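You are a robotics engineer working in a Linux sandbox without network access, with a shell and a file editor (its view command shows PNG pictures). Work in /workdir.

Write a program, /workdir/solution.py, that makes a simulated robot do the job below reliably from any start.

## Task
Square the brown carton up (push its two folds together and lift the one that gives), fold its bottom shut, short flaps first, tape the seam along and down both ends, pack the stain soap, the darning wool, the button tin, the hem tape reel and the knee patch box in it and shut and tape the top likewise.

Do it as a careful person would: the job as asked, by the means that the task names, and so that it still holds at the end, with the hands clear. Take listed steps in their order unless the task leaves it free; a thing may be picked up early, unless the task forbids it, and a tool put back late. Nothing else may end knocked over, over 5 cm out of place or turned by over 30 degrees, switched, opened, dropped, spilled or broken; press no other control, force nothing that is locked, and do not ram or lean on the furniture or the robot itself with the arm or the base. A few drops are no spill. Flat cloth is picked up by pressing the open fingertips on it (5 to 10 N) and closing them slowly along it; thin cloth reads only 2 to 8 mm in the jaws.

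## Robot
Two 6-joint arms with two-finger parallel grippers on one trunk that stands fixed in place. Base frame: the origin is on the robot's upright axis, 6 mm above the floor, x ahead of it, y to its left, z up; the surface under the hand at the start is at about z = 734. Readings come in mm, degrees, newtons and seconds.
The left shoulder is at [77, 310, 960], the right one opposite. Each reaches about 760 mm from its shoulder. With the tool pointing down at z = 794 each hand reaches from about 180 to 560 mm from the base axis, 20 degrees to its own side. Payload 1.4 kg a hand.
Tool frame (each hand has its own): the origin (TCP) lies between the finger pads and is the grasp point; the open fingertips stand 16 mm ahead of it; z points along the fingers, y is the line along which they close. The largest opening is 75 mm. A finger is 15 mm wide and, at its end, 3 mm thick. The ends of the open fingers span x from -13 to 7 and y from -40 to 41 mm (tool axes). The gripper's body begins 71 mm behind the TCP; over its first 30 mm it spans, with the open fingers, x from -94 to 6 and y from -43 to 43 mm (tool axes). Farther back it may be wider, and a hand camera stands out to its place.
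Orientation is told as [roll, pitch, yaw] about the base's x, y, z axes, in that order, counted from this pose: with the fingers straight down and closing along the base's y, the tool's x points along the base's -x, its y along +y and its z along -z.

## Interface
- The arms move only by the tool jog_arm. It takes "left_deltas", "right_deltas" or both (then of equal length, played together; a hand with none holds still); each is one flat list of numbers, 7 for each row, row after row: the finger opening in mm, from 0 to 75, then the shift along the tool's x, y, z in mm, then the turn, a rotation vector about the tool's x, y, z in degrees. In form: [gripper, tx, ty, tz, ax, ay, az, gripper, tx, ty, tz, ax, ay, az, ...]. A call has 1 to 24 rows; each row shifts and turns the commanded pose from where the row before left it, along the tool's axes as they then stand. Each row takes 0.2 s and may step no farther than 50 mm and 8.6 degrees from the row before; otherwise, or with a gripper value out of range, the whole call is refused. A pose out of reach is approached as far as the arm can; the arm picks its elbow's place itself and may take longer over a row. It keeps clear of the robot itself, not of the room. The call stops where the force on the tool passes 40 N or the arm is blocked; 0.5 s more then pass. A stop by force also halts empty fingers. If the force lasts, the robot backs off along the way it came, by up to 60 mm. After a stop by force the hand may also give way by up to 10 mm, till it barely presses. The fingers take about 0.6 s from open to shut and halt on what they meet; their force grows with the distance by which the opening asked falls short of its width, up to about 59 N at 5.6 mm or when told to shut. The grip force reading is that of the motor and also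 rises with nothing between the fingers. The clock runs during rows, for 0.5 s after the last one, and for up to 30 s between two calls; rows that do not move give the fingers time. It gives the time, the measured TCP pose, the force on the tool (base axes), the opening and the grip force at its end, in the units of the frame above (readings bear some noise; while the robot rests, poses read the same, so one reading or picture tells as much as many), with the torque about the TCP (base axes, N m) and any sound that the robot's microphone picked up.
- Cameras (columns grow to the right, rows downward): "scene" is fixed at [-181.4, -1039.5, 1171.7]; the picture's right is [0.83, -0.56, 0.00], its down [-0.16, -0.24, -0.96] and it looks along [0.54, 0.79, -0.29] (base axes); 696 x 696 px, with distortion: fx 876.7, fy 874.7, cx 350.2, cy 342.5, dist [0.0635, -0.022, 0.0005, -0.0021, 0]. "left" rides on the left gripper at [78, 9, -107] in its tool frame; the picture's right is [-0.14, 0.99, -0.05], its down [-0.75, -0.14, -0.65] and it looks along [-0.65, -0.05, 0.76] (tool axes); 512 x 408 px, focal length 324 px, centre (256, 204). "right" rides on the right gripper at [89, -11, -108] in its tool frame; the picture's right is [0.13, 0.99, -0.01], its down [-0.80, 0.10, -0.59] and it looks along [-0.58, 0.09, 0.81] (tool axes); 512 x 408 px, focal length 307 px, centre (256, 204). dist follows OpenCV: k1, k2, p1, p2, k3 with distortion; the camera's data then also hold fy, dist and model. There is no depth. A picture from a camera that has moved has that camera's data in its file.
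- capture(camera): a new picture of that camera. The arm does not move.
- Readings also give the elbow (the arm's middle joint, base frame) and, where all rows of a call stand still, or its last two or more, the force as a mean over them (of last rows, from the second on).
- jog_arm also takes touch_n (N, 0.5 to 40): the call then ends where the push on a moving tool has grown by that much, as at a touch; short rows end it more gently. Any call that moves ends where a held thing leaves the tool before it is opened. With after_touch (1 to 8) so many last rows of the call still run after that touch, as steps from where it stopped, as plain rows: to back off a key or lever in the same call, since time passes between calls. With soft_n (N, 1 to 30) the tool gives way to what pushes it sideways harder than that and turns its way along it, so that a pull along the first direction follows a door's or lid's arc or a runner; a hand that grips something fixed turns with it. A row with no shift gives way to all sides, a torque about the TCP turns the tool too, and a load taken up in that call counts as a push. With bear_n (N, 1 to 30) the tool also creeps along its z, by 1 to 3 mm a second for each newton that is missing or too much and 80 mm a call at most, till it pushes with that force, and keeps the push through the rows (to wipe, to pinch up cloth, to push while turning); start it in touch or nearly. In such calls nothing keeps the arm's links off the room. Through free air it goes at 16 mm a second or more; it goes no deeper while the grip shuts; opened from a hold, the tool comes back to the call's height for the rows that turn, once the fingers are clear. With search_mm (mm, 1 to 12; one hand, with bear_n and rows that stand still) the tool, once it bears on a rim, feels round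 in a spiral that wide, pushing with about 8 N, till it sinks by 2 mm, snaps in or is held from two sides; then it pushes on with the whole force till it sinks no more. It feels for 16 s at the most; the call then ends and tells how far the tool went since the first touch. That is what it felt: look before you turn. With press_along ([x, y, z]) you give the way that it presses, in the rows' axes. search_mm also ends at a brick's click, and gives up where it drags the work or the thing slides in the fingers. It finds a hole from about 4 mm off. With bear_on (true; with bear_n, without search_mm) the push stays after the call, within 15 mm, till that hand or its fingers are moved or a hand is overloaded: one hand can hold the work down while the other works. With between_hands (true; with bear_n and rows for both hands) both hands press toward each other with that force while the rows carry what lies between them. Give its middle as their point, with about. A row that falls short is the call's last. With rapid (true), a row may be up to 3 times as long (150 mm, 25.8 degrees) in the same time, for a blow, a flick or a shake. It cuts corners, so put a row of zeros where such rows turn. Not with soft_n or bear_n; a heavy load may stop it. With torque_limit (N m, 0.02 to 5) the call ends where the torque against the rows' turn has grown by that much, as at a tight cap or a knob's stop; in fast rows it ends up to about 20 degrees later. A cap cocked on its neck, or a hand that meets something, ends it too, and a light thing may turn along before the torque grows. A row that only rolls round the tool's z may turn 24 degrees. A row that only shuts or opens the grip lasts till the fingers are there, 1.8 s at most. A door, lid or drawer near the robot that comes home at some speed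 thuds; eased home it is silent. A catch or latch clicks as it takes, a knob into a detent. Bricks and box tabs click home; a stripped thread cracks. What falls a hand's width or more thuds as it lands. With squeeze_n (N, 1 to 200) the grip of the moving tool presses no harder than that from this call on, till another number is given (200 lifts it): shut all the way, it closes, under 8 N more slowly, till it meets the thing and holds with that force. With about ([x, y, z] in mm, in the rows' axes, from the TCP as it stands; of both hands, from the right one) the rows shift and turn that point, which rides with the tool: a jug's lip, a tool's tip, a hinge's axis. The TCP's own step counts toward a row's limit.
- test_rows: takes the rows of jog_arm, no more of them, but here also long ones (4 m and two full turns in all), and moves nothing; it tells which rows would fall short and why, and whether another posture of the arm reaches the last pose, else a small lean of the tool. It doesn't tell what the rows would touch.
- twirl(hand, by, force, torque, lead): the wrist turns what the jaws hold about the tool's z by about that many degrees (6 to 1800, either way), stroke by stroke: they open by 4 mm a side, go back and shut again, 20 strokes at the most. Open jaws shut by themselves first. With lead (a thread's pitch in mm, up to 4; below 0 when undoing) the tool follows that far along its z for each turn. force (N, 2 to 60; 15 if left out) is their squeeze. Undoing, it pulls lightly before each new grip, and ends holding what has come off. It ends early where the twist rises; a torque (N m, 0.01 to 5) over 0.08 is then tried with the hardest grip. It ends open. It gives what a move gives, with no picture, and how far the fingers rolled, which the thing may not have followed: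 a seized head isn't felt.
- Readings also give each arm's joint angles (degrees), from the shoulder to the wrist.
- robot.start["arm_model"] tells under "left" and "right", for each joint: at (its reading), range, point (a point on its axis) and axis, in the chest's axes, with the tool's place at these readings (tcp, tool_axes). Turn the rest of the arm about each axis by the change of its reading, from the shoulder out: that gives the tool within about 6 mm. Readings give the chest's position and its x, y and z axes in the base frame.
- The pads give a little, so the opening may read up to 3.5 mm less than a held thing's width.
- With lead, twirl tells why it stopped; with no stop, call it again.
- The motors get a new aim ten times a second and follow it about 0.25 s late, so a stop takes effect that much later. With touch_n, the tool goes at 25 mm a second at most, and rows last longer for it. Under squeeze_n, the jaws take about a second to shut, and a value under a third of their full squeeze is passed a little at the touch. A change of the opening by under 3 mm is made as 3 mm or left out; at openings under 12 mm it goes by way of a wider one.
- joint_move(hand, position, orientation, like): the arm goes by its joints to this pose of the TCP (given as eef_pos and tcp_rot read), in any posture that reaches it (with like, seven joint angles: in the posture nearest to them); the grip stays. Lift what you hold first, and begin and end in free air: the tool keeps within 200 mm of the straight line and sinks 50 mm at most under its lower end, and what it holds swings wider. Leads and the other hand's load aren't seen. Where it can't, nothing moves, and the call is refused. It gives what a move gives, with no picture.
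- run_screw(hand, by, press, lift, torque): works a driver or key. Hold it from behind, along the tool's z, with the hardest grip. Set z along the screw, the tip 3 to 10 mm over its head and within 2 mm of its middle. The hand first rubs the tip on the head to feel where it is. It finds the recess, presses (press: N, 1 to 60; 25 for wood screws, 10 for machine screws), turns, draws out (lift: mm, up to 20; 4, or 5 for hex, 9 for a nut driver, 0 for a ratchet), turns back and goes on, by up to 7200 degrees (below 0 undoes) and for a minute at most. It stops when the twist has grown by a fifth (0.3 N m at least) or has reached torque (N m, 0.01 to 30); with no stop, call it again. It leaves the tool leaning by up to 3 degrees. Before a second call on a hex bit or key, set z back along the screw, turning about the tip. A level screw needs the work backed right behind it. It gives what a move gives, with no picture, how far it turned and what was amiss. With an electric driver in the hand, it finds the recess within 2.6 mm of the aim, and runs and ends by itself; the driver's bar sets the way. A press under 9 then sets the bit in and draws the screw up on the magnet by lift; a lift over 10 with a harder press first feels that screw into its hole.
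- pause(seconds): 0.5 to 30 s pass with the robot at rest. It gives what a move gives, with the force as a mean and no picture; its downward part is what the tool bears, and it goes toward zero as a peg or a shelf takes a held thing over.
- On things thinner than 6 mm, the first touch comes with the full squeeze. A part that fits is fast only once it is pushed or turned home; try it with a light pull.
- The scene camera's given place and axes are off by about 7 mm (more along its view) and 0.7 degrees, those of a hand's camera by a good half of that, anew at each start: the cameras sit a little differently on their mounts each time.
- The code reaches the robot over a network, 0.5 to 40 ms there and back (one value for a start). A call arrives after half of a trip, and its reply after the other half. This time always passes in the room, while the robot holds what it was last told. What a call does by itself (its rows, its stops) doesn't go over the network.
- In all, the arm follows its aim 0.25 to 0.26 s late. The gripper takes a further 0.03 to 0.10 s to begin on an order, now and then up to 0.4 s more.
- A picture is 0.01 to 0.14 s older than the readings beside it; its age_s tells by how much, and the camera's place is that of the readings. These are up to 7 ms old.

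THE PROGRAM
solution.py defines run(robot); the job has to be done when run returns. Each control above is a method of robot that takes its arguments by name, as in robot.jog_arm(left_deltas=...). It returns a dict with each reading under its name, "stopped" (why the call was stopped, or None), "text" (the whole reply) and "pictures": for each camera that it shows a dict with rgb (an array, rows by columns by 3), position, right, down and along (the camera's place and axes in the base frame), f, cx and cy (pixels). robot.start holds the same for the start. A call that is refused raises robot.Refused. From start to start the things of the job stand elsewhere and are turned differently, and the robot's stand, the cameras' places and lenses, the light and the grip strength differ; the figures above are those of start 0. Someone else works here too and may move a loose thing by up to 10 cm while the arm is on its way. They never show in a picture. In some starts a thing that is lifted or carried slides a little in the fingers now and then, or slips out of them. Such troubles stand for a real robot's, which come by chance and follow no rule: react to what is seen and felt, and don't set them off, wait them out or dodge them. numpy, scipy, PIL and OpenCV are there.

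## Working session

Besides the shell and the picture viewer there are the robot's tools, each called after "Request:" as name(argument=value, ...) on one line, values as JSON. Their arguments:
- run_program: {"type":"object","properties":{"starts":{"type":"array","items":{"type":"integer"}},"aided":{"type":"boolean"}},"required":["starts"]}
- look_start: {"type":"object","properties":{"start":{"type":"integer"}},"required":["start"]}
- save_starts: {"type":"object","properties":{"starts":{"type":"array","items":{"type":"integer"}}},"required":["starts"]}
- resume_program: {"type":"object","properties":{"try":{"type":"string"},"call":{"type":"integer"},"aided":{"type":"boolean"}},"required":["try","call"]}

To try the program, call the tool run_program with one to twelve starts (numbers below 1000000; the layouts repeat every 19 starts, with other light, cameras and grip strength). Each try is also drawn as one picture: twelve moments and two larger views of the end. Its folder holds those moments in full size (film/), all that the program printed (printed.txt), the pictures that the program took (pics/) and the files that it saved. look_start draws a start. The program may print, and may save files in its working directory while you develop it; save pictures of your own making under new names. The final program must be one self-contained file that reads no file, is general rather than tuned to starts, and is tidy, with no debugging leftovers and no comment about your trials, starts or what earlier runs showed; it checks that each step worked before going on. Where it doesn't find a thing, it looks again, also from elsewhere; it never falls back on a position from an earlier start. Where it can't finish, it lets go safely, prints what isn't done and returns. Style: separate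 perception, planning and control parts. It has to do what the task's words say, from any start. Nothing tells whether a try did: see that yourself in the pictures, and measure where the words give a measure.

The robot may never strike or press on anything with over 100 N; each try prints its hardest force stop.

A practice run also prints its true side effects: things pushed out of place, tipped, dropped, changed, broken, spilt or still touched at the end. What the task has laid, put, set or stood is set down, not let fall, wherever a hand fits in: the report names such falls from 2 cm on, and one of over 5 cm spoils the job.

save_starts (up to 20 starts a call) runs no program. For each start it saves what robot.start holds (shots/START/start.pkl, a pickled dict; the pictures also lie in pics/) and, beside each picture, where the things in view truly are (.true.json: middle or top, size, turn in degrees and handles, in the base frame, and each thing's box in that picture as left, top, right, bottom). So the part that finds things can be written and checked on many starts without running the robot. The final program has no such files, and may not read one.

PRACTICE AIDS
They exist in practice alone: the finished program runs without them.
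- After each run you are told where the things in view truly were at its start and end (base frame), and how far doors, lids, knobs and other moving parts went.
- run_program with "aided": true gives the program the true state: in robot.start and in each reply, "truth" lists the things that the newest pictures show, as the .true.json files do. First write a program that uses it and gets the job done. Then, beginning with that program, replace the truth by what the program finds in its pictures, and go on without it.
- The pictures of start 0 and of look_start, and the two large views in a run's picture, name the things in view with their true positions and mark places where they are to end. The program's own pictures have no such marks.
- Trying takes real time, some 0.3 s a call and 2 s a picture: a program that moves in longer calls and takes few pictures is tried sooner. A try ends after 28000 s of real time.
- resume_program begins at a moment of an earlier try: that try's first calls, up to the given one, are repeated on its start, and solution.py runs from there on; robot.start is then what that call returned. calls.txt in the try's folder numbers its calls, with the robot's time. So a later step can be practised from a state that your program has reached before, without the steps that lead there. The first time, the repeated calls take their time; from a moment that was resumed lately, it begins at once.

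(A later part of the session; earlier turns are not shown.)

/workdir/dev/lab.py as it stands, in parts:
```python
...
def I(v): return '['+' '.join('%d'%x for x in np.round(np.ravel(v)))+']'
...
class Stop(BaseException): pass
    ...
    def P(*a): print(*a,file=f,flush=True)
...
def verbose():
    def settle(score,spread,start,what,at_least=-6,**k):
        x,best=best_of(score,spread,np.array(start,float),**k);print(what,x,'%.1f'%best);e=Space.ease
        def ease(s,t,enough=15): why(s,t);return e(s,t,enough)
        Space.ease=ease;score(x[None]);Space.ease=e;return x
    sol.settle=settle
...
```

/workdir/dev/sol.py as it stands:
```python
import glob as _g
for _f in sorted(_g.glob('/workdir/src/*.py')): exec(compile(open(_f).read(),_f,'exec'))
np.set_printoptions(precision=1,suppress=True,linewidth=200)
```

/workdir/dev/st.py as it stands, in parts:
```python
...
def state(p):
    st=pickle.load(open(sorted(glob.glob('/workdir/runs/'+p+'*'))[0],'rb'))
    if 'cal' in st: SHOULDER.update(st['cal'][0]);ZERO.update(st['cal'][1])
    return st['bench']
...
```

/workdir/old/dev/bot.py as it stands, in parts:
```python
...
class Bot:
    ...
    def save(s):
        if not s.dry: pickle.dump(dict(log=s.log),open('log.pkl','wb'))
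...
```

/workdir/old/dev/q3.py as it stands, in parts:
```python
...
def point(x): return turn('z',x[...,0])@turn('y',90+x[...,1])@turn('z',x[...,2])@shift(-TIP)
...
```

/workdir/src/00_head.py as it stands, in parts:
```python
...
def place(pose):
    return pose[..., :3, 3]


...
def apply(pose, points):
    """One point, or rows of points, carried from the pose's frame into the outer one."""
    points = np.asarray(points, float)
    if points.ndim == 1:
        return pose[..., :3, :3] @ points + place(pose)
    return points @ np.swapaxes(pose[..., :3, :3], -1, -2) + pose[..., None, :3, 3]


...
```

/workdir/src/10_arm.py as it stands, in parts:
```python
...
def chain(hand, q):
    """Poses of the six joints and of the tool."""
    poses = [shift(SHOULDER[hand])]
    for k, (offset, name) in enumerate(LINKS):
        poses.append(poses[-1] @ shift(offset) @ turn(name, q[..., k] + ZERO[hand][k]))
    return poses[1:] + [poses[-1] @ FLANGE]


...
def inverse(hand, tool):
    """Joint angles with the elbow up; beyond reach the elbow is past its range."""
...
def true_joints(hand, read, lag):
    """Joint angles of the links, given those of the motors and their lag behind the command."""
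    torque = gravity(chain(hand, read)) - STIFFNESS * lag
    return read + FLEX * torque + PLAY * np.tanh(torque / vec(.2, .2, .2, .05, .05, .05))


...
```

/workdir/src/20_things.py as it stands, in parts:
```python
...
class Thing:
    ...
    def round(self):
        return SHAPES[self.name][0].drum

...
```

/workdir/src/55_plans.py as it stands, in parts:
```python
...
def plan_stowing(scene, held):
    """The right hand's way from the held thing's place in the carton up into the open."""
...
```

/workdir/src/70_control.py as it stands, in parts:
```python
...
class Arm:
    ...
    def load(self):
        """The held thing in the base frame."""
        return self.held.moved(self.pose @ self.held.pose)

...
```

Request:
run_program(starts=[26,27,28,29,30,33], aided=true)

```text
start 26: the program ran to its end; ended at 1785 s after 848 calls; force stops 0; side effects: none; picture: runs/067_start26/film.png
truly, at the start (base frame, mm): brown carton middle [497.0, -123.0, 743.0], turned -88.0 degrees; stain soap middle [374.0, 167.0, 762.0], turned 13.0 degrees; brown carton inside top [452.0, -125.0, 820.0], turned -88.0 degrees; darning wool middle [472.0, 114.0, 768.0], turned 96.0 degrees; button tin middle [396.0, 86.0, 761.0], turned 166.0 degrees; hem tape reel middle [459.0, 180.0, 762.0], turned -138.0 degrees; knee patch box middle [573.0, 154.0, 759.0], turned 73.0 degrees; brown carton left bottom flap middle [411.0, -91.0, 750.0], turned to 0.0 degrees (shut 90.0, open 0.0); brown carton front bottom flap middle [408.0, -126.0, 743.0], turned to 0.0 degrees (shut 90.0, open 0.0); brown carton back bottom flap middle [413.0, -276.0, 753.0], turned to 0.0 degrees (shut 90.0, open 0.0); brown carton left wall middle [495.0, -88.0, 750.0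], turned to 2.0 degrees (shut 90.0, open 0.0); brown carton right bottom flap middle [418.0, -311.0, 746.0], turned to -0.0 degrees (shut 90.0, open 0.0); brown carton back wall middle [502.0, -273.0, 753.0], turned to 178.0 degrees (shut 90.0, open 0.0); brown carton right wall middle [503.0, -308.0, 746.0], turned to 2.0 degrees (shut 90.0, open 0.0); brown carton left top flap middle [580.0, -85.0, 750.0], turned to 0.0 degrees (shut 90.0, open 0.0); brown carton front top flap middle [585.0, -120.0, 743.0], turned to 0.0 degrees (shut 90.0, open 0.0)
truly, at the end (base frame, mm): brown carton middle [481.0, -117.0, 794.0], turned -2.0 degrees; brown carton left top flap middle [408.0, -190.0, 840.0], turned to 91.9 degrees (shut 90.0, open 0.0); brown carton back top flap middle [484.0, -232.0, 845.0], turned to 90.3 degrees (shut 90.0, open 0.0); brown carton left wall middle [370.0, -190.0, 794.0], turned to 87.4 degrees (shut 90.0, open 0.0); brown carton back wall middle [482.0, -270.0, 794.0], turned to 92.6 degrees (shut 90.0, open 0.0); brown carton front top flap middle [479.0, -155.0, 845.0], turned to 90.3 degrees (shut 90.0, open 0.0); goods board middle [474.0, 135.0, 745.0], turned -74.0 degrees; brown carton back bottom flap middle [484.0, -232.0, 743.0], turned to 90.0 degrees (shut 90.0, open 0.0); red tape gun middle [527.0, -528.0, 771.0], turned -18.0 degrees
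truly, parts that move: brown carton left bottom flap turns from 90 (shut) to 0 (open) degrees: 0 at the start, -0.7 to 154.2 on the way, 89.7 at the end; brown carton front bottom flap turns from 90 (shut) to 0 (open) degrees: 0 at the start, -3.4 to 90.4 on the way, 90 at the end; brown carton back bottom flap turns from 90 (shut) to 0 (open) degrees: 0 at the start, -10.9 to 90.4 on the way, 90 at the end; brown carton left wall turns from 90 (shut) to 0 (open) degrees: 2 at the start, 2 to 135 on the way, 87.4 at the end; brown carton right bottom flap turns from 90 (shut) to 0 (open) degrees: -0 at the start, -0 to 153 on the way, 89.7 at the end; brown carton back wall turns from 90 (shut) to 0 (open) degrees: 178 at the start, 45 to 178 on the way, 92.6 at the end; brown carton right wall turns from 90 (shut) to 0 (open) degrees: 2 at the start, 2 to 135 on the way, 87.4 at the end; brown carton left top flap turns from 90 (shut) to 0 (open) degrees: 0 at the start, -0.9 to 152.8 on the way, 91.9 at the end
510 Setback: the button tin was not found.
540 Setback: a move was cut short (stopped in row 5 (right hand): the held thing left the tool; the commanded pose is now the measured one).
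576 Setback: the fingers did not get round the knee patch box.
584 Setback: the fingers did not get round the knee patch box.
586 Setback: the left arm cannot reach.
846 The carton is packed and sealed.

start 27: the program ran to its end; ended at 1107 s after 524 calls; force stops 0; side effects: parcel wool was dropped, not set down; darning wool was let fall 20 cm into its place; picture: runs/067_start27/film.png
truly, at the start (base frame, mm): brown carton middle [526.0, -53.0, 739.0], turned -95.0 degrees; stain soap middle [537.0, 215.0, 757.0], turned 165.0 degrees; brown carton inside top [482.0, -49.0, 815.0], turned -95.0 degrees; darning wool middle [366.0, 217.0, 763.0], turned 38.0 degrees; button tin middle [345.0, 134.0, 756.0], turned 156.0 degrees; hem tape reel middle [439.0, 232.0, 757.0], turned -178.0 degrees; knee patch box middle [473.0, 146.0, 754.0], turned 3.0 degrees; brown carton back bottom flap middle [424.0, -194.0, 748.0], turned to 0.0 degrees (shut 90.0, open 0.0); brown carton front bottom flap middle [438.0, -44.0, 739.0], turned to 0.0 degrees (shut 90.0, open 0.0); brown carton left bottom flap middle [445.0, -10.0, 745.0], turned to 0.0 degrees (shut 90.0, open 0.0); brown carton right bottom flap middle [424.0, -229.0, 741.0], turned to -0.0 degrees (shut 90.0, open 0.0); brown carton back wall middle [512.0, -202.0, 748.0], turned to 178.0 degrees (shut 90.0, open 0.0); brown carton left wall middle [529.0, -18.0, 745.0], turned to 2.0 degrees (shut 90.0, open 0.0); brown carton right wall middle [509.0, -237.0, 741.0], turned to 2.0 degrees (shut 90.0, open 0.0); goods board middle [450.0, 188.0, 740.0], turned -80.0 degrees; brown carton back top flap middle [601.0, -210.0, 748.0], turned to 0.0 degrees (shut 90.0, open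 0.0)
truly, at the end (base frame, mm): brown carton middle [481.0, -197.0, 789.0], turned -85.0 degrees; stain soap middle [370.0, -239.0, 757.0], turned 33.0 degrees; darning wool middle [398.0, -163.0, 764.0], turned -174.0 degrees; button tin middle [338.0, 125.0, 756.0], turned 151.0 degrees; hem tape reel middle [440.0, 235.0, 757.0], turned -179.0 degrees; knee patch box middle [473.0, 148.0, 754.0], turned 2.0 degrees; brown carton right top flap middle [415.0, -320.0, 874.0], turned to -1.3 degrees (shut 90.0, open 0.0); brown carton back top flap middle [327.0, -218.0, 878.0], turned to -1.4 degrees (shut 90.0, open 0.0); brown carton right wall middle [415.0, -319.0, 789.0], turned to 87.4 degrees (shut 90.0, open 0.0); brown carton back wall middle [328.0, -218.0, 789.0], turned to 92.6 degrees (shut 90.0, open 0.0); brown carton front top flap middle [481.0, -197.0, 878.0], turned to -0.6 degrees (shut 90.0, open 0.0); brown carton right bottom flap middle [410.0, -281.0, 742.0], turned to 89.8 degrees (shut 90.0, open 0.0); brown carton left top flap middle [394.0, -96.0, 874.0], turned to -0.7 degrees (shut 90.0, open 0.0); goods board middle [451.0, 191.0, 740.0], turned -81.0 degrees; brown carton front bottom flap middle [443.0, -201.0, 739.0], turned to 90.1 degrees (shut 90.0, open 0.0); brown carton left wall middle [394.0, -96.0, 789.0], turned to 87.4 degrees (shut 90.0, open 0.0)
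truly, parts that move: brown carton back bottom flap turns from 90 (shut) to 0 (open) degrees: 0 at the start, -10.4 to 90.3 on the way, 90.1 at the end; brown carton front bottom flap turns from 90 (shut) to 0 (open) degrees: 0 at the start, -3 to 90.4 on the way, 90.1 at the end; brown carton left bottom flap turns from 90 (shut) to 0 (open) degrees: 0 at the start, 0 to 149.3 on the way, 89.8 at the end; brown carton right bottom flap turns from 90 (shut) to 0 (open) degrees: -0 at the start, -0 to 148.2 on the way, 89.8 at the end; brown carton back wall turns from 90 (shut) to 0 (open) degrees: 178 at the start, 45 to 178 on the way, 92.6 at the end; brown carton left wall turns from 90 (shut) to 0 (open) degrees: 2 at the start, 2 to 135 on the way, 87.4 at the end; brown carton right wall turns from 90 (shut) to 0 (open) degrees: 2 at the start, 2 to 135 on the way, 87.4 at the end; brown carton back top flap turns from 90 (shut) to 0 (open) degrees: 0 at the start, -1.5 to 3.7 on the way, -1.4 at the end
351 Setback: the tape gun met something on its way down.
435 Setback: the stain soap may have moved.
476 Setback: a move was cut short (stopped in row 5 (right hand): the held thing left the tool; the commanded pose is now the measured one).
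499 Setback: the button tin met something on its way down.
506 Setback: the carton may have moved.
508 Setback: no posture was found to put the button tin in the carton.
509 Setback: no posture was found to put the button tin in the carton.
510 Setback: no posture was found to put the button tin in the carton.
511 Setback: no posture was found to put the button tin in the carton.
511 Not done: pack the goods, fold the top shut, tape the top (the button tin is not in the carton).

start 28: the program ran to its end; ended at 1019 s after 468 calls; force stops 0; side effects: none; picture: runs/067_start28/film.png
truly, at the start (base frame, mm): stain soap middle [585.0, 63.0, 768.0], turned -68.0 degrees; brown carton inside top [444.0, -167.0, 827.0], turned -89.0 degrees; darning wool middle [485.0, 57.0, 774.0], turned 61.0 degrees; button tin middle [385.0, 93.0, 768.0], turned 161.0 degrees; hem tape reel middle [525.0, 137.0, 768.0], turned 171.0 degrees; knee patch box middle [403.0, 161.0, 765.0], turned 139.0 degrees; brown carton left bottom flap middle [403.0, -133.0, 757.0], turned to 0.0 degrees (shut 90.0, open 0.0); brown carton front bottom flap middle [399.0, -168.0, 750.0], turned to 0.0 degrees (shut 90.0, open 0.0); brown carton back bottom flap middle [403.0, -318.0, 759.0], turned to 0.0 degrees (shut 90.0, open 0.0); brown carton left wall middle [488.0, -131.0, 757.0], turned to 2.0 degrees (shut 90.0, open 0.0); brown carton right bottom flap middle [407.0, -353.0, 753.0], turned to -0.0 degrees (shut 90.0, open 0.0); brown carton back wall middle [492.0, -316.0, 759.0], turned to 178.0 degrees (shut 90.0, open 0.0); brown carton right wall middle [492.0, -351.0, 753.0], turned to 2.0 degrees (shut 90.0, open 0.0); brown carton left top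 flap middle [572.0, -129.0, 757.0], turned to 0.0 degrees (shut 90.0, open 0.0); brown carton front top flap middle [577.0, -164.0, 750.0], turned to 0.0 degrees (shut 90.0, open 0.0); brown carton back top flap middle [580.0, -314.0, 759.0], turned to 0.0 degrees (shut 90.0, open 0.0)
truly, at the end (base frame, mm): brown carton middle [496.0, -61.0, 875.0], turned 177.0 degrees; stain soap middle [585.0, 63.0, 768.0], turned -68.0 degrees; brown carton inside top [492.0, -138.0, 919.0], turned 177.0 degrees; darning wool middle [485.0, 57.0, 774.0], turned 61.0 degrees; brown carton right bottom flap middle [415.0, -135.0, 922.0], turned to 89.9 degrees (shut 90.0, open 0.0); brown carton back bottom flap middle [483.0, -176.0, 925.0], turned to 90.1 degrees (shut 90.0, open 0.0); brown carton back wall middle [481.0, -214.0, 875.0], turned to 92.4 degrees (shut 90.0, open 0.0); brown carton right wall middle [377.0, -131.0, 875.0], turned to 87.6 degrees (shut 90.0, open 0.0); brown carton front bottom flap middle [494.0, -99.0, 925.0], turned to 90.2 degrees (shut 90.0, open 0.0); brown carton back top flap middle [481.0, -214.0, 786.0], turned to 0.9 degrees (shut 90.0, open 0.0); brown carton right top flap middle [377.0, -131.0, 790.0], turned to -0.0 degrees (shut 90.0, open 0.0); brown carton left bottom flap middle [562.0, -141.0, 922.0], turned to 90.0 degrees (shut 90.0, open 0.0); red tape gun middle [504.0, -561.0, 777.0], turned 9.0 degrees; goods board middle [491.0, 101.0, 751.0], turned -102.0 degrees
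truly, parts that move: brown carton left bottom flap turns from 90 (shut) to 0 (open) degrees: 0 at the start, -0.1 to 151.2 on the way, 90 at the end; brown carton front bottom flap turns from 90 (shut) to 0 (open) degrees: 0 at the start, -5 to 90.4 on the way, 90.2 at the end; brown carton back bottom flap turns from 90 (shut) to 0 (open) degrees: 0 at the start, -16.1 to 90.3 on the way, 90.1 at the end; brown carton left wall turns from 90 (shut) to 0 (open) degrees: 2 at the start, 2 to 135 on the way, 87.6 at the end; brown carton right bottom flap turns from 90 (shut) to 0 (open) degrees: -0 at the start, -0 to 149.8 on the way, 89.9 at the end; brown carton back wall turns from 90 (shut) to 0 (open) degrees: 178 at the start, 45 to 178 on the way, 92.4 at the end; brown carton right wall turns from 90 (shut) to 0 (open) degrees: 2 at the start, 2 to 135 on the way, 87.6 at the end; brown carton left top flap turns from 90 (shut) to 0 (open) degrees: 0 at the start, 0 to 0 on the way, -0 at the end
466 Not done: turn the carton over, pack the goods, fold the top shut, tape the top (could not turn the carton over).

start 29: the program ran to its end; ended at 1920 s after 919 calls; force stops 0; side effects: none; picture: runs/067_start29/film.png
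truly, at the start (base frame, mm): stain soap middle [551.0, 136.0, 761.0], turned 147.0 degrees; brown carton inside top [480.0, -129.0, 819.0], turned -81.0 degrees; darning wool middle [463.0, 81.0, 767.0], turned 104.0 degrees; button tin middle [367.0, 96.0, 760.0], turned -126.0 degrees; hem tape reel middle [470.0, 169.0, 761.0], turned 101.0 degrees; knee patch box middle [354.0, 183.0, 758.0], turned -73.0 degrees; brown carton left bottom flap middle [435.0, -101.0, 749.0], turned to 0.0 degrees (shut 90.0, open 0.0); brown carton front bottom flap middle [437.0, -136.0, 742.0], turned to 0.0 degrees (shut 90.0, open 0.0); brown carton left wall middle [519.0, -88.0, 749.0], turned to 2.0 degrees (shut 90.0, open 0.0); brown carton back bottom flap middle [459.0, -284.0, 751.0], turned to 0.0 degrees (shut 90.0, open 0.0); brown carton right bottom flap middle [468.0, -318.0, 745.0], turned to -0.0 degrees (shut 90.0, open 0.0); brown carton back wall middle [547.0, -271.0, 751.0], turned to 178.0 degrees (shut 90.0, open 0.0); brown carton left top flap middle [603.0, -75.0, 749.0], turned to 0.0 degrees (shut 90.0, open 0.0); goods board middle [457.0, 133.0, 744.0], turned -97.0 degrees; brown carton right wall middle [552.0, -306.0, 745.0], turned to 2.0 degrees (shut 90.0, open 0.0); brown carton front top flap middle [612.0, -109.0, 742.0], turned to 0.0 degrees (shut 90.0, open 0.0)
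truly, at the end (base frame, mm): brown carton middle [484.0, -115.0, 793.0], turned -2.0 degrees; brown carton left top flap middle [410.0, -187.0, 838.0], turned to 92.0 degrees (shut 90.0, open 0.0); brown carton back top flap middle [486.0, -231.0, 843.0], turned to 90.3 degrees (shut 90.0, open 0.0); brown carton left wall middle [372.0, -188.0, 793.0], turned to 87.4 degrees (shut 90.0, open 0.0); brown carton back wall middle [484.0, -269.0, 793.0], turned to 92.6 degrees (shut 90.0, open 0.0); brown carton front top flap middle [482.0, -153.0, 843.0], turned to 90.3 degrees (shut 90.0, open 0.0); goods board middle [457.0, 133.0, 744.0], turned -97.0 degrees; brown carton back bottom flap middle [486.0, -231.0, 742.0], turned to 90.0 degrees (shut 90.0, open 0.0); red tape gun middle [527.0, -540.0, 770.0], turned 5.0 degrees
truly, parts that move: brown carton left bottom flap turns from 90 (shut) to 0 (open) degrees: 0 at the start, 0 to 154.1 on the way, 89.7 at the end; brown carton front bottom flap turns from 90 (shut) to 0 (open) degrees: 0 at the start, -3.7 to 90.4 on the way, 90 at the end; brown carton left wall turns from 90 (shut) to 0 (open) degrees: 2 at the start, 2 to 135 on the way, 87.4 at the end; brown carton back bottom flap turns from 90 (shut) to 0 (open) degrees: 0 at the start, -8.9 to 90.4 on the way, 90 at the end; brown carton right bottom flap turns from 90 (shut) to 0 (open) degrees: -0 at the start, -0 to 152.4 on the way, 89.7 at the end; brown carton back wall turns from 90 (shut) to 0 (open) degrees: 178 at the start, 45 to 178 on the way, 92.6 at the end; brown carton left top flap turns from 90 (shut) to 0 (open) degrees: 0 at the start, -0.1 to 153.7 on the way, 92 at the end; brown carton right wall turns from 90 (shut) to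 0 (open) degrees: 2 at the start, 2 to 135 on the way, 87.4 at the end
412 Setback: the stain soap may have moved.
501 Setback: the carton may have moved.
533 Setback: the button tin met something on its way down.
541 Setback: the button tin met something on its way down.
549 Setback: the button tin met something on its way down.
557 Setback: the button tin met something on its way down.
565 Setback: the button tin met something on its way down.
584 Setback: the button tin was not found.
596 Setback: a move was cut short (stopped in row 2 (right hand): the held thing left the tool; the commanded pose is now the measured one).
617 Setback: the fingers did not get round the knee patch box.
625 Setback: the fingers did not get round the knee patch box.
633 Setback: the fingers did not get round the knee patch box.
641 Setback: the fingers did not get round the knee patch box.
917 The carton is packed and sealed.

start 30: the program ran to its end; ended at 1677 s after 791 calls; force stops 0; side effects: parcel reel was dropped, not set down; hem tape reel was let fall 20 cm into its place; picture: runs/067_start30/film.png
truly, at the start (base frame, mm): stain soap middle [602.0, 121.0, 768.0], turned 18.0 degrees; brown carton inside top [426.0, -155.0, 826.0], turned -97.0 degrees; darning wool middle [381.0, 121.0, 774.0], turned -23.0 degrees; button tin middle [416.0, 40.0, 767.0], turned 132.0 degrees; hem tape reel middle [458.0, 134.0, 768.0], turned -48.0 degrees; knee patch box middle [514.0, 86.0, 765.0], turned 134.0 degrees; brown carton front bottom flap middle [382.0, -150.0, 750.0], turned to 0.0 degrees (shut 90.0, open 0.0); brown carton left bottom flap middle [391.0, -115.0, 756.0], turned to 0.0 degrees (shut 90.0, open 0.0); brown carton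 back bottom flap middle [364.0, -298.0, 759.0], turned to 0.0 degrees (shut 90.0, open 0.0); brown carton left wall middle [475.0, -126.0, 756.0], turned to 2.0 degrees (shut 90.0, open 0.0); brown carton right bottom flap middle [363.0, -334.0, 752.0], turned to -0.0 degrees (shut 90.0, open 0.0); brown carton back wall middle [452.0, -309.0, 759.0], turned to 178.0 degrees (shut 90.0, open 0.0); brown carton right wall middle [447.0, -344.0, 752.0], turned to 2.0 degrees (shut 90.0, open 0.0); brown carton left top flap middle [559.0, -136.0, 756.0], turned to 0.0 degrees (shut 90.0, open 0.0); brown carton front top flap middle [559.0, -172.0, 750.0], turned to 0.0 degrees (shut 90.0, open 0.0); brown carton back top flap middle [540.0, -320.0, 759.0], turned to 0.0 degrees (shut 90.0, open 0.0)
truly, at the end (base frame, mm): brown carton middle [465.0, -109.0, 800.0], turned -1.0 degrees; brown carton left top flap middle [393.0, -183.0, 847.0], turned to 90.6 degrees (shut 90.0, open 0.0); brown carton back top flap middle [469.0, -225.0, 851.0], turned to 90.3 degrees (shut 90.0, open 0.0); brown carton left wall middle [355.0, -185.0, 800.0], turned to 87.4 degrees (shut 90.0, open 0.0); brown carton back wall middle [469.0, -263.0, 800.0], turned to 92.6 degrees (shut 90.0, open 0.0); brown carton front top flap middle [464.0, -148.0, 851.0], turned to 90.3 degrees (shut 90.0, open 0.0); red tape gun middle [445.0, -582.0, 777.0], turned -3.0 degrees; brown carton right top flap middle [540.0, -189.0, 847.0], turned to 90.2 degrees (shut 90.0, open 0.0); brown carton back bottom flap middle [469.0, -225.0, 750.0], turned to 90.0 degrees (shut 90.0, open 0.0); goods board middle [485.0, 110.0, 751.0], turned -70.0 degrees
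truly, parts that move: brown carton front bottom flap turns from 90 (shut) to 0 (open) degrees: 0 at the start, -3.4 to 90.4 on the way, 90 at the end; brown carton left bottom flap turns from 90 (shut) to 0 (open) degrees: 0 at the start, -0.7 to 151.2 on the way, 89.7 at the end; brown carton back bottom flap turns from 90 (shut) to 0 (open) degrees: 0 at the start, -11.1 to 90.4 on the way, 90 at the end; brown carton left wall turns from 90 (shut) to 0 (open) degrees: 2 at the start, 2 to 135 on the way, 87.4 at the end; brown carton right bottom flap turns from 90 (shut) to 0 (open) degrees: -0 at the start, -0 to 151.9 on the way, 89.7 at the end; brown carton back wall turns from 90 (shut) to 0 (open) degrees: 178 at the start, 45 to 178 on the way, 92.6 at the end; brown carton right wall turns from 90 (shut) to 0 (open) degrees: 2 at the start, 2 to 135 on the way, 87.4 at the end; brown carton left top flap turns from 90 (shut) to 0 (open) degrees: 0 at the start, -1.2 to 150.7 on the way, 90.6 at the end
359 Setback: the tape gun met something on its way down.
424 Setback: the stain soap may have moved.
546 Setback: the button tin was not found.
562 Setback: a move was cut short (stopped in row 7 (right hand): the held thing left the tool; the commanded pose is now the measured one).
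783 Setback: a move was cut short (out of reach).
788 The carton is packed and sealed.

start 33: the program ran to its end; ended at 1184 s after 537 calls; force stops 0; side effects: none; picture: runs/067_start33/film.png
truly, at the start (base frame, mm): stain soap middle [427.0, 4.0, 759.0], turned -117.0 degrees; brown carton inside top [408.0, -238.0, 817.0], turned -97.0 degrees; darning wool middle [366.0, 94.0, 765.0], turned 21.0 degrees; button tin middle [332.0, 18.0, 758.0], turned 147.0 degrees; hem tape reel middle [457.0, 77.0, 759.0], turned 128.0 degrees; knee patch box middle [536.0, -22.0, 756.0], turned -85.0 degrees; brown carton left bottom flap middle [372.0, -198.0, 747.0], turned to 0.0 degrees (shut 90.0, open 0.0); brown carton front bottom flap middle [364.0, -232.0, 741.0], turned to 0.0 degrees (shut 90.0, open 0.0); brown carton left wall middle [456.0, -209.0, 747.0], turned to 2.0 degrees (shut 90.0, open 0.0); brown carton back bottom flap middle [344.0, -381.0, 750.0], turned to 0.0 degrees (shut 90.0, open 0.0); brown carton right bottom flap middle [344.0, -416.0, 743.0], turned to -0.0 degrees (shut 90.0, open 0.0); brown carton back wall middle [433.0, -392.0, 750.0], turned to 178.0 degrees (shut 90.0, open 0.0); brown carton left top flap middle [541.0, -220.0, 747.0], turned to 0.0 degrees (shut 90.0, open 0.0); brown carton front top flap middle [540.0, -255.0, 741.0], turned to 0.0 degrees (shut 90.0, open 0.0); brown carton right wall middle [428.0, -427.0, 743.0], turned to 2.0 degrees (shut 90.0, open 0.0); brown carton back top flap middle [521.0, -404.0, 750.0], turned to 0.0 degrees (shut 90.0, open 0.0)
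truly, at the end (base frame, mm): brown carton middle [509.0, -240.0, 791.0], turned -86.0 degrees; stain soap middle [406.0, -291.0, 760.0], turned -175.0 degrees; darning wool middle [480.0, -244.0, 766.0], turned 1.0 degrees; button tin middle [330.0, 21.0, 758.0], turned 147.0 degrees; hem tape reel middle [457.0, 77.0, 759.0], turned 128.0 degrees; knee patch box middle [537.0, -22.0, 756.0], turned -85.0 degrees; brown carton back top flap middle [355.0, -257.0, 880.0], turned to -1.4 degrees (shut 90.0, open 0.0); brown carton right top flap middle [440.0, -361.0, 876.0], turned to -1.5 degrees (shut 90.0, open 0.0); brown carton back wall middle [356.0, -257.0, 791.0], turned to 92.6 degrees (shut 90.0, open 0.0); brown carton right wall middle [440.0, -360.0, 791.0], turned to 87.4 degrees (shut 90.0, open 0.0); brown carton front top flap middle [509.0, -240.0, 880.0], turned to -1.3 degrees (shut 90.0, open 0.0); brown carton left top flap middle [424.0, -137.0, 876.0], turned to 0.0 degrees (shut 90.0, open 0.0); brown carton right bottom flap middle [436.0, -322.0, 745.0], turned to 89.8 degrees (shut 90.0, open 0.0); brown carton back bottom flap middle [394.0, -255.0, 741.0], turned to 90.1 degrees (shut 90.0, open 0.0); red tape gun middle [344.0, -637.0, 768.0], turned -14.0 degrees; brown carton left wall middle [424.0, -137.0, 791.0], turned to 87.4 degrees (shut 90.0, open 0.0)
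truly, parts that move: brown carton left bottom flap turns from 90 (shut) to 0 (open) degrees: 0 at the start, 0 to 151.8 on the way, 89.8 at the end; brown carton front bottom flap turns from 90 (shut) to 0 (open) degrees: 0 at the start, -4.5 to 90.3 on the way, 90.1 at the end; brown carton left wall turns from 90 (shut) to 0 (open) degrees: 2 at the start, 2 to 135 on the way, 87.4 at the end; brown carton back bottom flap turns from 90 (shut) to 0 (open) degrees: 0 at the start, -17.3 to 90.4 on the way, 90.1 at the end; brown carton right bottom flap turns from 90 (shut) to 0 (open) degrees: -0 at the start, -0 to 152.3 on the way, 89.8 at the end; brown carton back wall turns from 90 (shut) to 0 (open) degrees: 178 at the start, 45 to 178 on the way, 92.6 at the end; brown carton left top flap turns from 90 (shut) to 0 (open) degrees: 0 at the start, 0 to 0 on the way, 0 at the end; brown carton front top flap turns from 90 (shut) to 0 (open) degrees: 0 at the start, -1.6 to 1.5 on the way, -1.3 at the end
482 Setback: the button tin met something on its way down.
491 Setback: the button tin met something on its way down.
499 Setback: the button tin met something on its way down.
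507 Setback: the button tin met something on its way down.
516 Setback: the button tin met something on its way down.
525 Setback: the button tin met something on its way down.
525 Not done: pack the goods, fold the top shut, tape the top (the button tin is not in the carton).
```

```bash
cd /workdir && dev/sum 067 26 | cut -c1-260 && dev/sum 067 28 360 | cut -c1-260
```

```text
== 067_start26
64 open > C[496 -194 767] y-89 t89 sq21 u[0 0 0 0] off[-5 0 -4]
94 open > C[498 -181 815] y-86 t89 sq84 u[0 -1 0 -1]
122 stand > C[421 -194 864] y-85 sq85 u[2 1 0 -1]
136 fold > C[423 -192 863] y-85 sq88 u[82 -2 -1 0]
162 fold > C[422 -190 861] y-87 sq87 u[81 -4 82 0]
189 crease > C[424 -185 861] y-88 sq87 u[81 -6 98 1]
202 crease > C[425 -191 862] y-87 sq87 u[93 -4 90 1]
215 slide > C[444 -190 862] y175 sq87 u[89 -3 90 -2]
227 breakL > C[444 -188 862] y175 sq88 u[90 27 91 -3]
241 breakL > C[442 -192 864] y175 sq88 u[89 27 89 25]
258 foldL > C[444 -190 864] y174 sq88 u[88 53 87 51]
284 tape {# 339 ['heard: snap']} > C[445 -191 863] y176 sq88 u[90 90 90 90]
359 turn > C[445 -165 790] y-9 t179 sq87 u[90 90 90 90]
392 slide > C[425 -196 790] y96 sq93 u[2 -2 -3 1]
405 stain
431 darning
448 darning
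477 button {# 498 ['the right forearm leant on something, up to 6 N']} {# 499 ['the right forearm leant on something, up to 6 N']} {# 500 ['the right forearm leant on something, up to 5 N']} {# 501 ['the right forearm leant on something, up to 4 N']} moved? th
510 hem
528 hem { left the tool; the commanded pose is now the measured one']} { left the tool; the commanded pose is now the measured one).}
540 hem
570 knee {the fingers did not get round the knee patch box.}
578 knee {the fingers did not get round the knee patch box.} { pose from this posture; short by 10.0 mm and 1.0 degrees)"]}
586 knee {the left arm cannot reach.}
587 knee
604 knee {# 627 ['the right forearm leant on something, up to 4 N']} > C[426 -198 789] y98 sq93 u[1 -2 -1 -1]
633 fold > C[427 -202 789] y99 sq93 u[84 -1 2 -2]
658 fold {# 665 ['the right forearm leant on something, up to 6 N']} {# 666 ['the right forearm leant on something, up to 6 N']} {# 667 ['the right forearm leant on something, up to 4 N']} > C[423 -193 789] y100 sq92 u[82 -1 81 -2]
683 crease > C[423 -191 789] y100 sq92 u[83 -1 87 -1]
694 crease > C[424 -193 788] y99 sq93 u[91 -1 86 -2]
708 slide > C[476 -192 789] y178 sq93 u[89 -4 86 -2]
721 breakL > C[478 -191 788] y178 sq93 u[89 27 86 -2]
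734 breakL > C[477 -194 789] y178 sq93 u[89 27 87 26]
749 foldL > C[476 -192 791] y178 sq93 u[89 54 87 52]
772 tape {# 826 ['heard: snap, rip, snap']} > C[477 -193 789] y178 sq93 u[90 90 90 90] {The carton is packed and sealed.} {END 848 sim 1785 real 2444 cpu 102}
== 067_start28
371 turn > C[464 -146 869] y179 sq87 u[90 90 90 91] ERR[ 1 1 0 -180 1 -1 0 0 0 1]
403 turn > C[477 -142 868] y178 sq87 u[90 90 90 93] ERR[ 2 0 -1 -180 1 -1 0 0 0 3]
435 turn > C[488 -138 869] y177 sq88 u[90 91 90 93] ERR[ 2 0 0 -180 1 0 0 1 0 3] {the top shut, tape the top (could not turn the carton over).} {END 468 sim 1019 real 1256 cpu 65}
```

View /workdir/runs/067_start26/film.png

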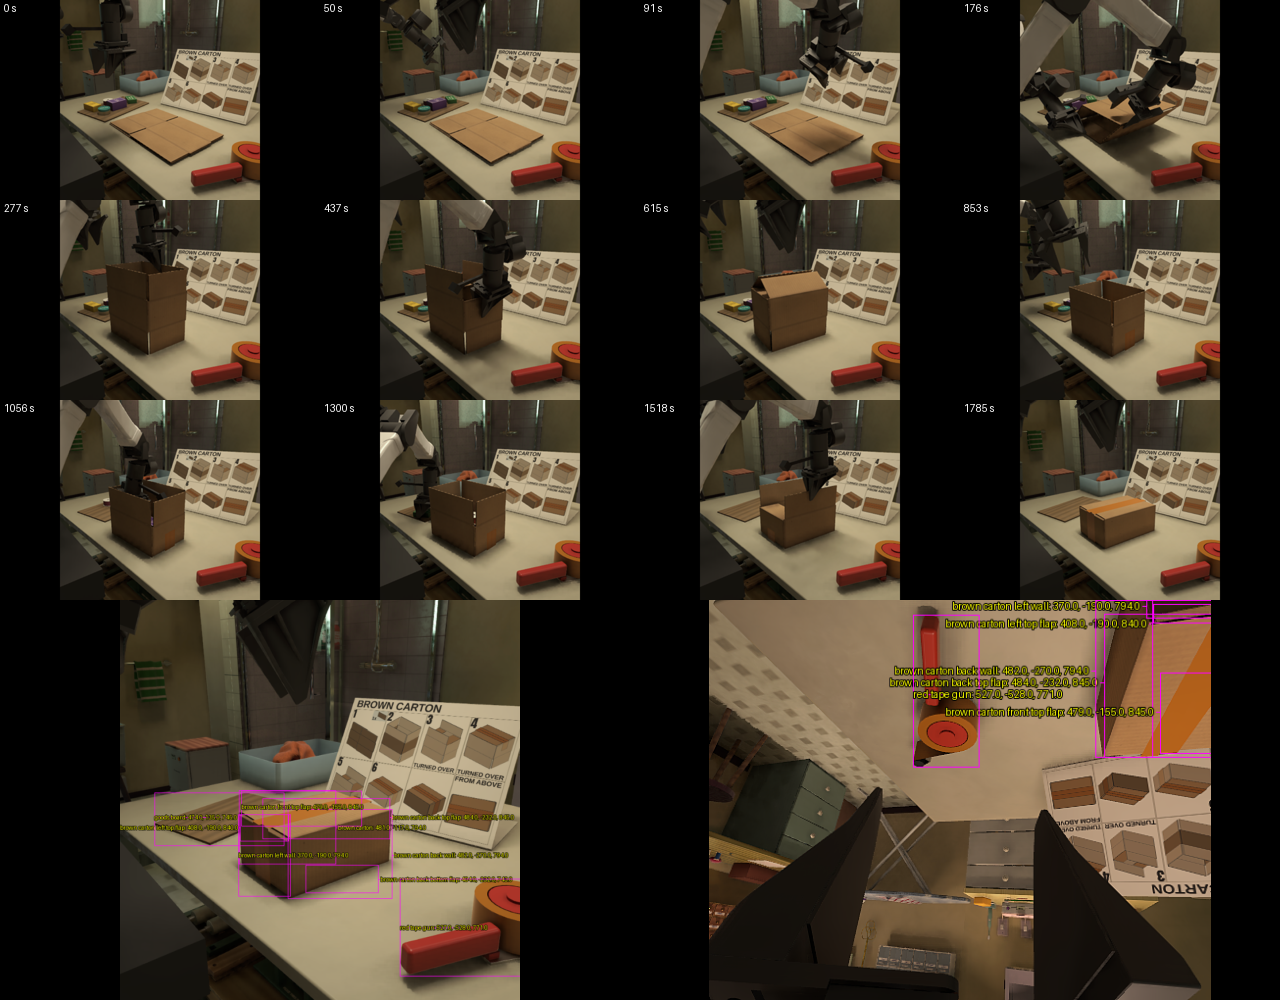

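```bash
cd /workdir && dev/seg 067 26 490 545 150 | grep -v "park:\|^      true [TF]" | cut -c1-150
```

```text
490 == find_held [395 90 833] y17 (0.1s) 
      true [395 88 839] y17 was [394 89 835] y17
492 go:44 C[427 -200 794] y95 t0 sq93 u[1 -1 -1 -1] R[393 -168 955] m[0 2 0] F[0 0 1] g52 held[1 -1 5]
493 == still_there True (0.1s) 
494 go:44 R[393 -168 955] m[0 2 0] F[0 0 1] g52 held[1 -1 5]
496 lay_down:25 C[427 -199 794] y96 t0 sq93 u[1 -1 -1 -1] R[388 -171 779] m[3 2 1] F[0 0 2] g52 held[5 -2 7]
497 lay_down:27 C[427 -199 794] y95 t0 sq93 u[-1 -1 -1 -1] R[392 -166 763] m[-2 -3 -8] F[1 0 -3] g53 held[6 -4 7]
  # 498 ['the right forearm leant on something, up to 6 N']
498 lay_down:29 C[428 -198 795] y95 t0 sq93 u[-1 -1 -1 -1] R[402 -163 759] m[-12 -6 -4] F[-1 0 -2] g52 held[4 -5 7]
  # 499 ['the right forearm leant on something, up to 6 N']
499 lay_down:35 C[428 -198 794] y95 t0 sq93 u[-1 -1 -1 -1] R[399 -164 760] m[-9 -5 -1] F[-1 0 2] g52 held[5 -4 7]
  # 500 ['the right forearm leant on something, up to 5 N']
500 lay_down:37 R[399 -165 760] m[-9 -4 -1] F[-1 0 2] g62
  # 501 ['the right forearm leant on something, up to 4 N']
502 lay_down:38 C[425 -198 794] y96 t0 sq93 u[-1 -1 -1 -1] R[394 -166 956] m[-1 0 -1] F[0 0 0] g62
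503 == still_there False (0.1s) 
504 go:44 R[340 -151 920] m[3 2 2] F[0 0 1] g74
505 == find_thing None (0.1s) 
      true [401 -172 762] y96
506 go:44 C[425 -197 794] y96 t0 sq93 u[-1 -1 -1 -1] R[322 -248 977] m[2 4 -1] F[0 0 -1] g74
507 == find_thing None (0.2s) 
      true [401 -172 762] y96
509 go:44 C[425 -198 794] y96 t0 sq93 u[-1 -1 -1 -1] R[240 -108 937] m[2 -4 0] F[3 -1 -1] g74
510 == find_thing None (0.3s) 
      true [401 -172 762] y96
!! Setback: the button tin was not found.
MARK 510 hem tape reel sim 1085 real 1407
511 go:44 L[397 207 903] m[1 -1 0] F[0 0 1] g75
512 == find_thing [455 180 758] y16 (0.1s) 
      true [459 180 762] y17
513 go:44 L[459 181 825] m[0 1 1] F[0 0 1] g69
514 == still_there True (0.1s) 
515 take:7 L[458 182 749] m[1 0 1] F[0 0 1] g69
516 take:8 L[459 181 750] m[0 0 1] F[0 0 1] g69
517 take:11 L[458 181 749] m[0 0 2] F[0 0 1] g48
518 take:18 L[456 182 750] m[3 0 5] F[0 0 3] g48 held[4 -1 3]
519 take:18 L[453 182 750] m[6 -1 9] F[0 0 4] g48 held[5 0 4]
520 take:19 L[460 182 825] m[-1 0 1] F[0 0 1] g48 held[2 -1 3]
522 go:44 L[358 83 825] m[0 2 1] F[0 0 1] g48 held[1 -1 2]
523 lay_down:25 L[357 83 786] m[2 1 0] F[0 0 1] g48 held[3 -2 2]
524 lay_down:27 L[357 81 752] m[2 3 -1] F[1 1 -1] g48 held[3 -1 2]
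525 lay_down:29 L[358 82 750] m[0 3 1] F[0 1 -3] g48 held[3 -1 3]
526 lay_down:35 L[358 81 750] m[1 3 0] F[0 1 0] g48 held[4 0 3]
527 lay_down:37 L[359 82 751] m[-1 2 -1] F[0 0 0] g68
528 lay_down:38 L[357 83 824] m[1 1 2] F[0 0 2] g68
MARK 528 hem tape reel sim 1122 real 1448
529 go:44 L[317 127 906] m[-1 0 1] F[0 0 1] g75
530 == find_thing [356 83 758] y-68 (0.1s) 
      true [359 84 762] y-68
532 go:44 C[425 -197 794] y96 t0 sq93 u[-1 -1 -1 -1] R[350 85 825] m[3 1 0] F[0 0 1] g69
533 == still_there True (0.0s) 
534 take:7 R[349 84 751] m[4 2 0] F[0 0 1] g69
535 take:8 R[350 84 747] m[3 2 4] F[0 0 2] g69
536 take:11 R[350 82 745] m[3 4 6] F[-1 0 4] g47
537 take:18 R[349 82 745] m[4 4 10] F[-1 0 5] g47 held[4 1 4]
538 take:18 R[346 77 746] m[7 9 14] F[-1 0 6] g47 held[4 1 3]
  # 539 ['stopped in row 5 (right hand): the held thing left the tool; the commanded pose is now the measured one']
540 take:19 R[353 88 812] m[0 0 0] F[0 0 -2] g6 held[10 10 -63]
!! Setback: a move was cut short (stopped in row 5 (right hand): the held thing left the tool; the commanded pose is now the measured one).
MARK 540 hem tape reel sim 1144 real 1469
543 go:44 L[331 136 907] m[-12 -3 -1] F[-1 -1 0] g75
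544 == find_thing [363 95 758] y141 (0.1s) 
      true [366 95 762] y143
```

```bash
cd /workdir && ls runs/067_start26/film runs/067_start33/film runs/067_start29/film | tr '\n' ' '; grep -n "^49[6-9]\|^ *49[6-9]" runs/067_start26/calls.txt | cut -c1-100; dev/seg 067 33 474 492 150 | grep -v "park:\|^      true [TF]" | cut -c1-150; grep "^ *48[0-2]\|^ *49[0-9]\|^ *50[5-7]" runs/067_start33/calls.txt | cut -c1-40 | tr '\n' ';'
```

```text
runs/067_start26/film: 00_0s.png 01_50s.png 02_91s.png 03_176s.png 04_277s.png 05_437s.png 06_615s.png 07_853s.png 08_1056s.png 09_1300s.png 10_1518s.png 11_1785s.png  runs/067_start29/film: 00_0s.png 01_53s.png 02_102s.png 03_176s.png 04_276s.png 05_434s.png 06_683s.png 07_890s.png 08_1102s.png 09_1293s.png 10_1592s.png 11_1920s.png  runs/067_start33/film: 00_0s.png 01_40s.png 02_78s.png 03_126s.png 04_202s.png 05_283s.png 06_360s.png 07_511s.png 08_710s.png 09_876s.png 10_1026s.png 11_1184s.png 496:496 1056.6 s jog_arm
497:497 1058.3 s jog_arm
498:498 1059.8 s jog_arm
499:499 1060.9 s jog_arm
474 == find_held [334 18 829] y-15 (0.1s) 
      true [333 19 833] y-15 was [331 19 829] y-15
476 go:44 R[397 -217 952] m[-1 -1 1] F[0 0 0] g53 held[0 -1 6]
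477 == still_there True (0.1s) 
478 go:44 C[431 -249 791] y94 t0 sq93 u[0 -1 -2 -1] R[397 -217 952] m[-1 -1 1] F[0 0 0] g53 held[0 -1 6]
479 lay_down:25 C[431 -249 792] y94 t0 sq93 u[0 -1 -2 -1] R[395 -220 777] m[0 0 0] F[0 0 -1] g53 held[3 -3 7]
  # 480 ['the right forearm leant on something, up to 5 N']
480 lay_down:27 C[431 -249 791] y94 t0 sq93 u[0 -1 -2 -1] R[405 -220 762] m[-10 0 -10] F[0 0 -5] g53 held[3 -1 7]
  # 481 ['the right forearm leant on something, up to 6 N']
481 lay_down:29 C[432 -249 792] y94 t1 sq93 u[0 -1 -2 -1] R[413 -218 759] m[-18 -1 -6] F[-1 0 -5] g53 held[2 -1 7]
  # 482 ['the right forearm leant on something, up to 6 N']
482 lay_down:32 C[431 -249 791] y94 t0 sq93 u[0 -1 -2 -1] R[401 -217 955] m[-5 -1 -3] F[0 0 -1] g53 held[0 -2 6]
!! Setback: the button tin met something on its way down.
MARK 482 button tin sim 1065 real 1369
483 == find_held [402 -220 960] y99 (0.1s) 
      true [402 -222 967] y99 was [402 -220 961] y99
484 go:44 R[400 -220 957] m[-2 -1 -4] F[0 0 -1] g53 held[1 -3 7]
485 == still_there True (0.1s) 
486 go:44 R[400 -220 957] m[-2 -1 -4] F[0 0 -1] g53 held[1 -3 7]
488 lay_down:25 C[431 -249 792] y94 t0 sq93 u[0 -1 -2 -1] R[396 -220 780] m[0 -1 -2] F[0 0 -1] g53 held[3 -3 7]
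489 lay_down:27 C[432 -249 793] y94 t1 sq93 u[0 -1 -2 -1] R[406 -217 761] m[-11 -3 -8] F[-1 0 -4] g53 held[3 -3 8]
  # 490 ['the right forearm leant on something, up to 6 N']
490 lay_down:29 R[412 -216 758] m[-17 -4 -5] F[-1 0 -5] g53 held[4 -3 8]
  # 491 ['the right forearm leant on something, up to 6 N']
491 lay_down:32 C[431 -249 791] y94 t0 sq93 u[0 -1 -2 -1] R[402 -217 955] m[-5 -4 -2] F[0 -1 -1] g53 held[0 -4 7]
!! Setback: the button tin met something on its way down.
MARK 491 button tin sim 1083 real 1392
492 == find_held [403 -219 960] y95 (0.1s) 
      true [403 -223 968] y95 was [403 -219 960] y95
480 1058.4 s jog_arm;481 1059.8 s jog_arm;482 1065.0 s jog_arm;490 1078.1 s jog_arm;491 1083.4 s jog_arm;492 1083.4 s capture;493 1085.3 s jog_arm;494 1085.4 s capture;495 1087.0 s jog_arm;496 1092.4 s jog_arm;497 1094.0 s jog_arm;498 1095.3 s jog_arm;499 1100.2 s jog_arm;505 1110.7 s jog_arm;506 1112.0 s jog_arm;507 1117.2 s jog_arm;
```

```bash
cd /workdir && dev/py - <<'E'
from PIL import Image
a=Image.open('runs/067_start26/film/08_1056s.png').crop((100,100,520,600)).resize((630,750));b=Image.open('runs/067_start26/film/10_1518s.png').crop((220,0,600,420)).resize((680,750))
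im=Image.new('RGB',(1310,750));im.paste(a,(0,0));im.paste(b,(630,0));im=im.point(lambda v:min(255,int(255*(v/255)**.6)));im.save('view/a.png')
E
cat dev/st.py; dev/py - <<'E'
from st import *
import lab
st=pickle.load(open('/workdir/runs/067_start33/s_0482.pkl','rb'))
for h in HANDS: SHOULDER[h],ZERO[h]=st['cal'][0][h],st['cal'][1][h]
S=st['bench'];lab.verbose()
w=sol.plan_stowing(S['scene'],S['arms']['right'].held)
c=S['scene'].carton;P=chain('right',inverse('right',w[0]))
for p in P[2:]: print(I(apply(inv(c.pose),place(p))),np.round((inv(c.pose)@p)[:3,:3].T,2).tolist())
E
```

```text
from sol import *
import sol,lab,pickle,glob
from lab import I,cs
np.set_printoptions(precision=1,suppress=True,linewidth=170)
def state(p):
    st=pickle.load(open(sorted(glob.glob('/workdir/runs/'+p+'*'))[0],'rb'))
    if 'cal' in st: SHOULDER.update(st['cal'][0]);ZERO.update(st['cal'][1])
    return st['bench']
def dry(k,n=0):
    fs=sorted(glob.glob('/workdir/view/dry/%d_*.pkl'%k),key=lambda f:int(f.split('_')[-1][:-4]));return [s for s in (pickle.load(open(f,'rb')) for f in fs) if s][n]
put the button tin in the carton [7.4 0.7] 3.8
r [398 -228 767] q [13 38 15 44 13 -81] room 37 floor 35 block 5 (#5 None ball [-84 33 -80 12]) all 5
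[6 196 383] [[0.08, -0.6, -0.79], [0.99, 0.14, -0.0], [0.11, -0.79, 0.61]]
[34 1 225] [[-0.02, 0.1, -1.0], [0.99, 0.14, -0.0], [0.14, -0.99, -0.1]]
[33 8 151] [[0.21, 0.13, -0.97], [0.97, 0.12, 0.22], [0.14, -0.99, -0.1]]
[33 8 151] [[0.21, 0.13, -0.97], [0.0, 0.99, 0.13], [0.98, -0.03, 0.2]]
[24 31 -19] [[-0.98, 0.03, -0.2], [0.0, 0.99, 0.13], [0.21, 0.13, -0.97]]
```

View /workdir/view/a.png

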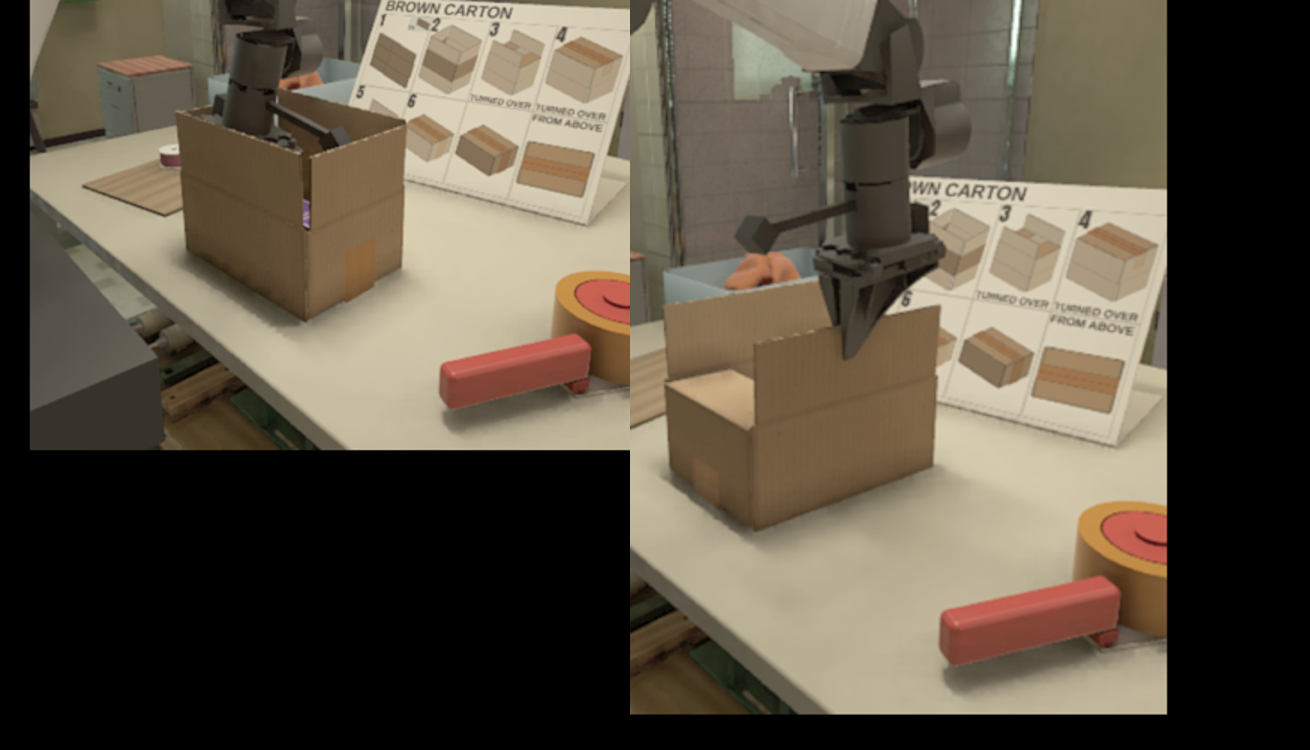

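```bash
cd /workdir && awk '$2>1515 && $2<1521' runs/067_start26/calls.txt; awk '$2>274 && $2<280' runs/067_start26/calls.txt;awk '$2>434 && $2<440' runs/067_start26/calls.txt; ls runs/067_start26/pics | head -3; cat runs/067_start26/pics/000_scene.json | tr -d ' \n' | cut -c1-600
```

```text
715 1518.5 s jog_arm
716 1519.4 s jog_arm
130 277.4 s jog_arm
131 278.9 s jog_arm
209 436.6 s pause
210 437.9 s jog_arm
000_left.json
000_left.png
000_right.json
{"position":[30.1,-778.2,1115.3],"right":[0.7984,-0.6021,0.0],"down":[-0.188,-0.2493,-0.95],"along":[0.572,0.7585,-0.3122],"f":748.2,"cx":336.3,"cy":344.9,"fy":746.8,"dist":[0.0742,-0.0215,-0.0008,-0.0004,0],"model":"radial","age_s":0.036}
```

```bash
cd /workdir && cat > dev/x7.py <<'E'
from st import *
import json
from PIL import Image
B=state('067_start26/s_0708');J=json.load(open('/workdir/runs/067_start26/pics/000_scene.json'));L=np.loadtxt('/workdir/runs/067_start26/lag.txt')
def proj(P):
    d=P-J['position'];u=np.c_[d@J['right'],d@J['down']]/(d@J['along'])[:,None];r=(u**2).sum(1)[:,None];return u*(1+J['dist'][0]*r+J['dist'][1]*r*r)*J['f']+(J['cx'],J['cy'])
out=[]
for fn,call,off in(('10_1518s',715,(0,0)),('05_437s',209,(0,0))):
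    l=L[(L[:,0]<=call)&(L[:,1]==1)][-1];P=chain('right',true_joints('right',l[4:10],l[10:16]));s=3
    im=np.array(Image.open('/workdir/runs/067_start26/film/%s.png'%fn).convert('RGB').point(lambda v:min(255,int(255*(v/255)**.5))));im=cv2.resize(im,None,fx=s,fy=s,interpolation=cv2.INTER_CUBIC)
    a=np.arange(0,361,10)
    for pts,c in [(apply(P[4],vec(30*cos(a),30*sin(a),z)),(0,255,0)) for z in(80,)]+[(apply(P[6],vec(-44+29*cos(a),29*sin(a),z)),(255,0,255)) for z in(-100,-195)]+[(apply(P[6],np.array([[-6,0,0],[-6,0,16.]])),(255,0,0))]:
        cv2.polylines(im,[np.int32((proj(pts+(5,0,4))+off)*s*8)],False,c,1,cv2.LINE_AA,3)
    x,y=np.int32(proj(place(P[4])[None])[0]*s);y=max(y,200);out.append(im[y-200:y+480,x-250:x+250])
Image.fromarray(np.hstack(out)).save('/workdir/view/a.png')
E
dev/py dev/x7.py
```

```text
(no output)
```

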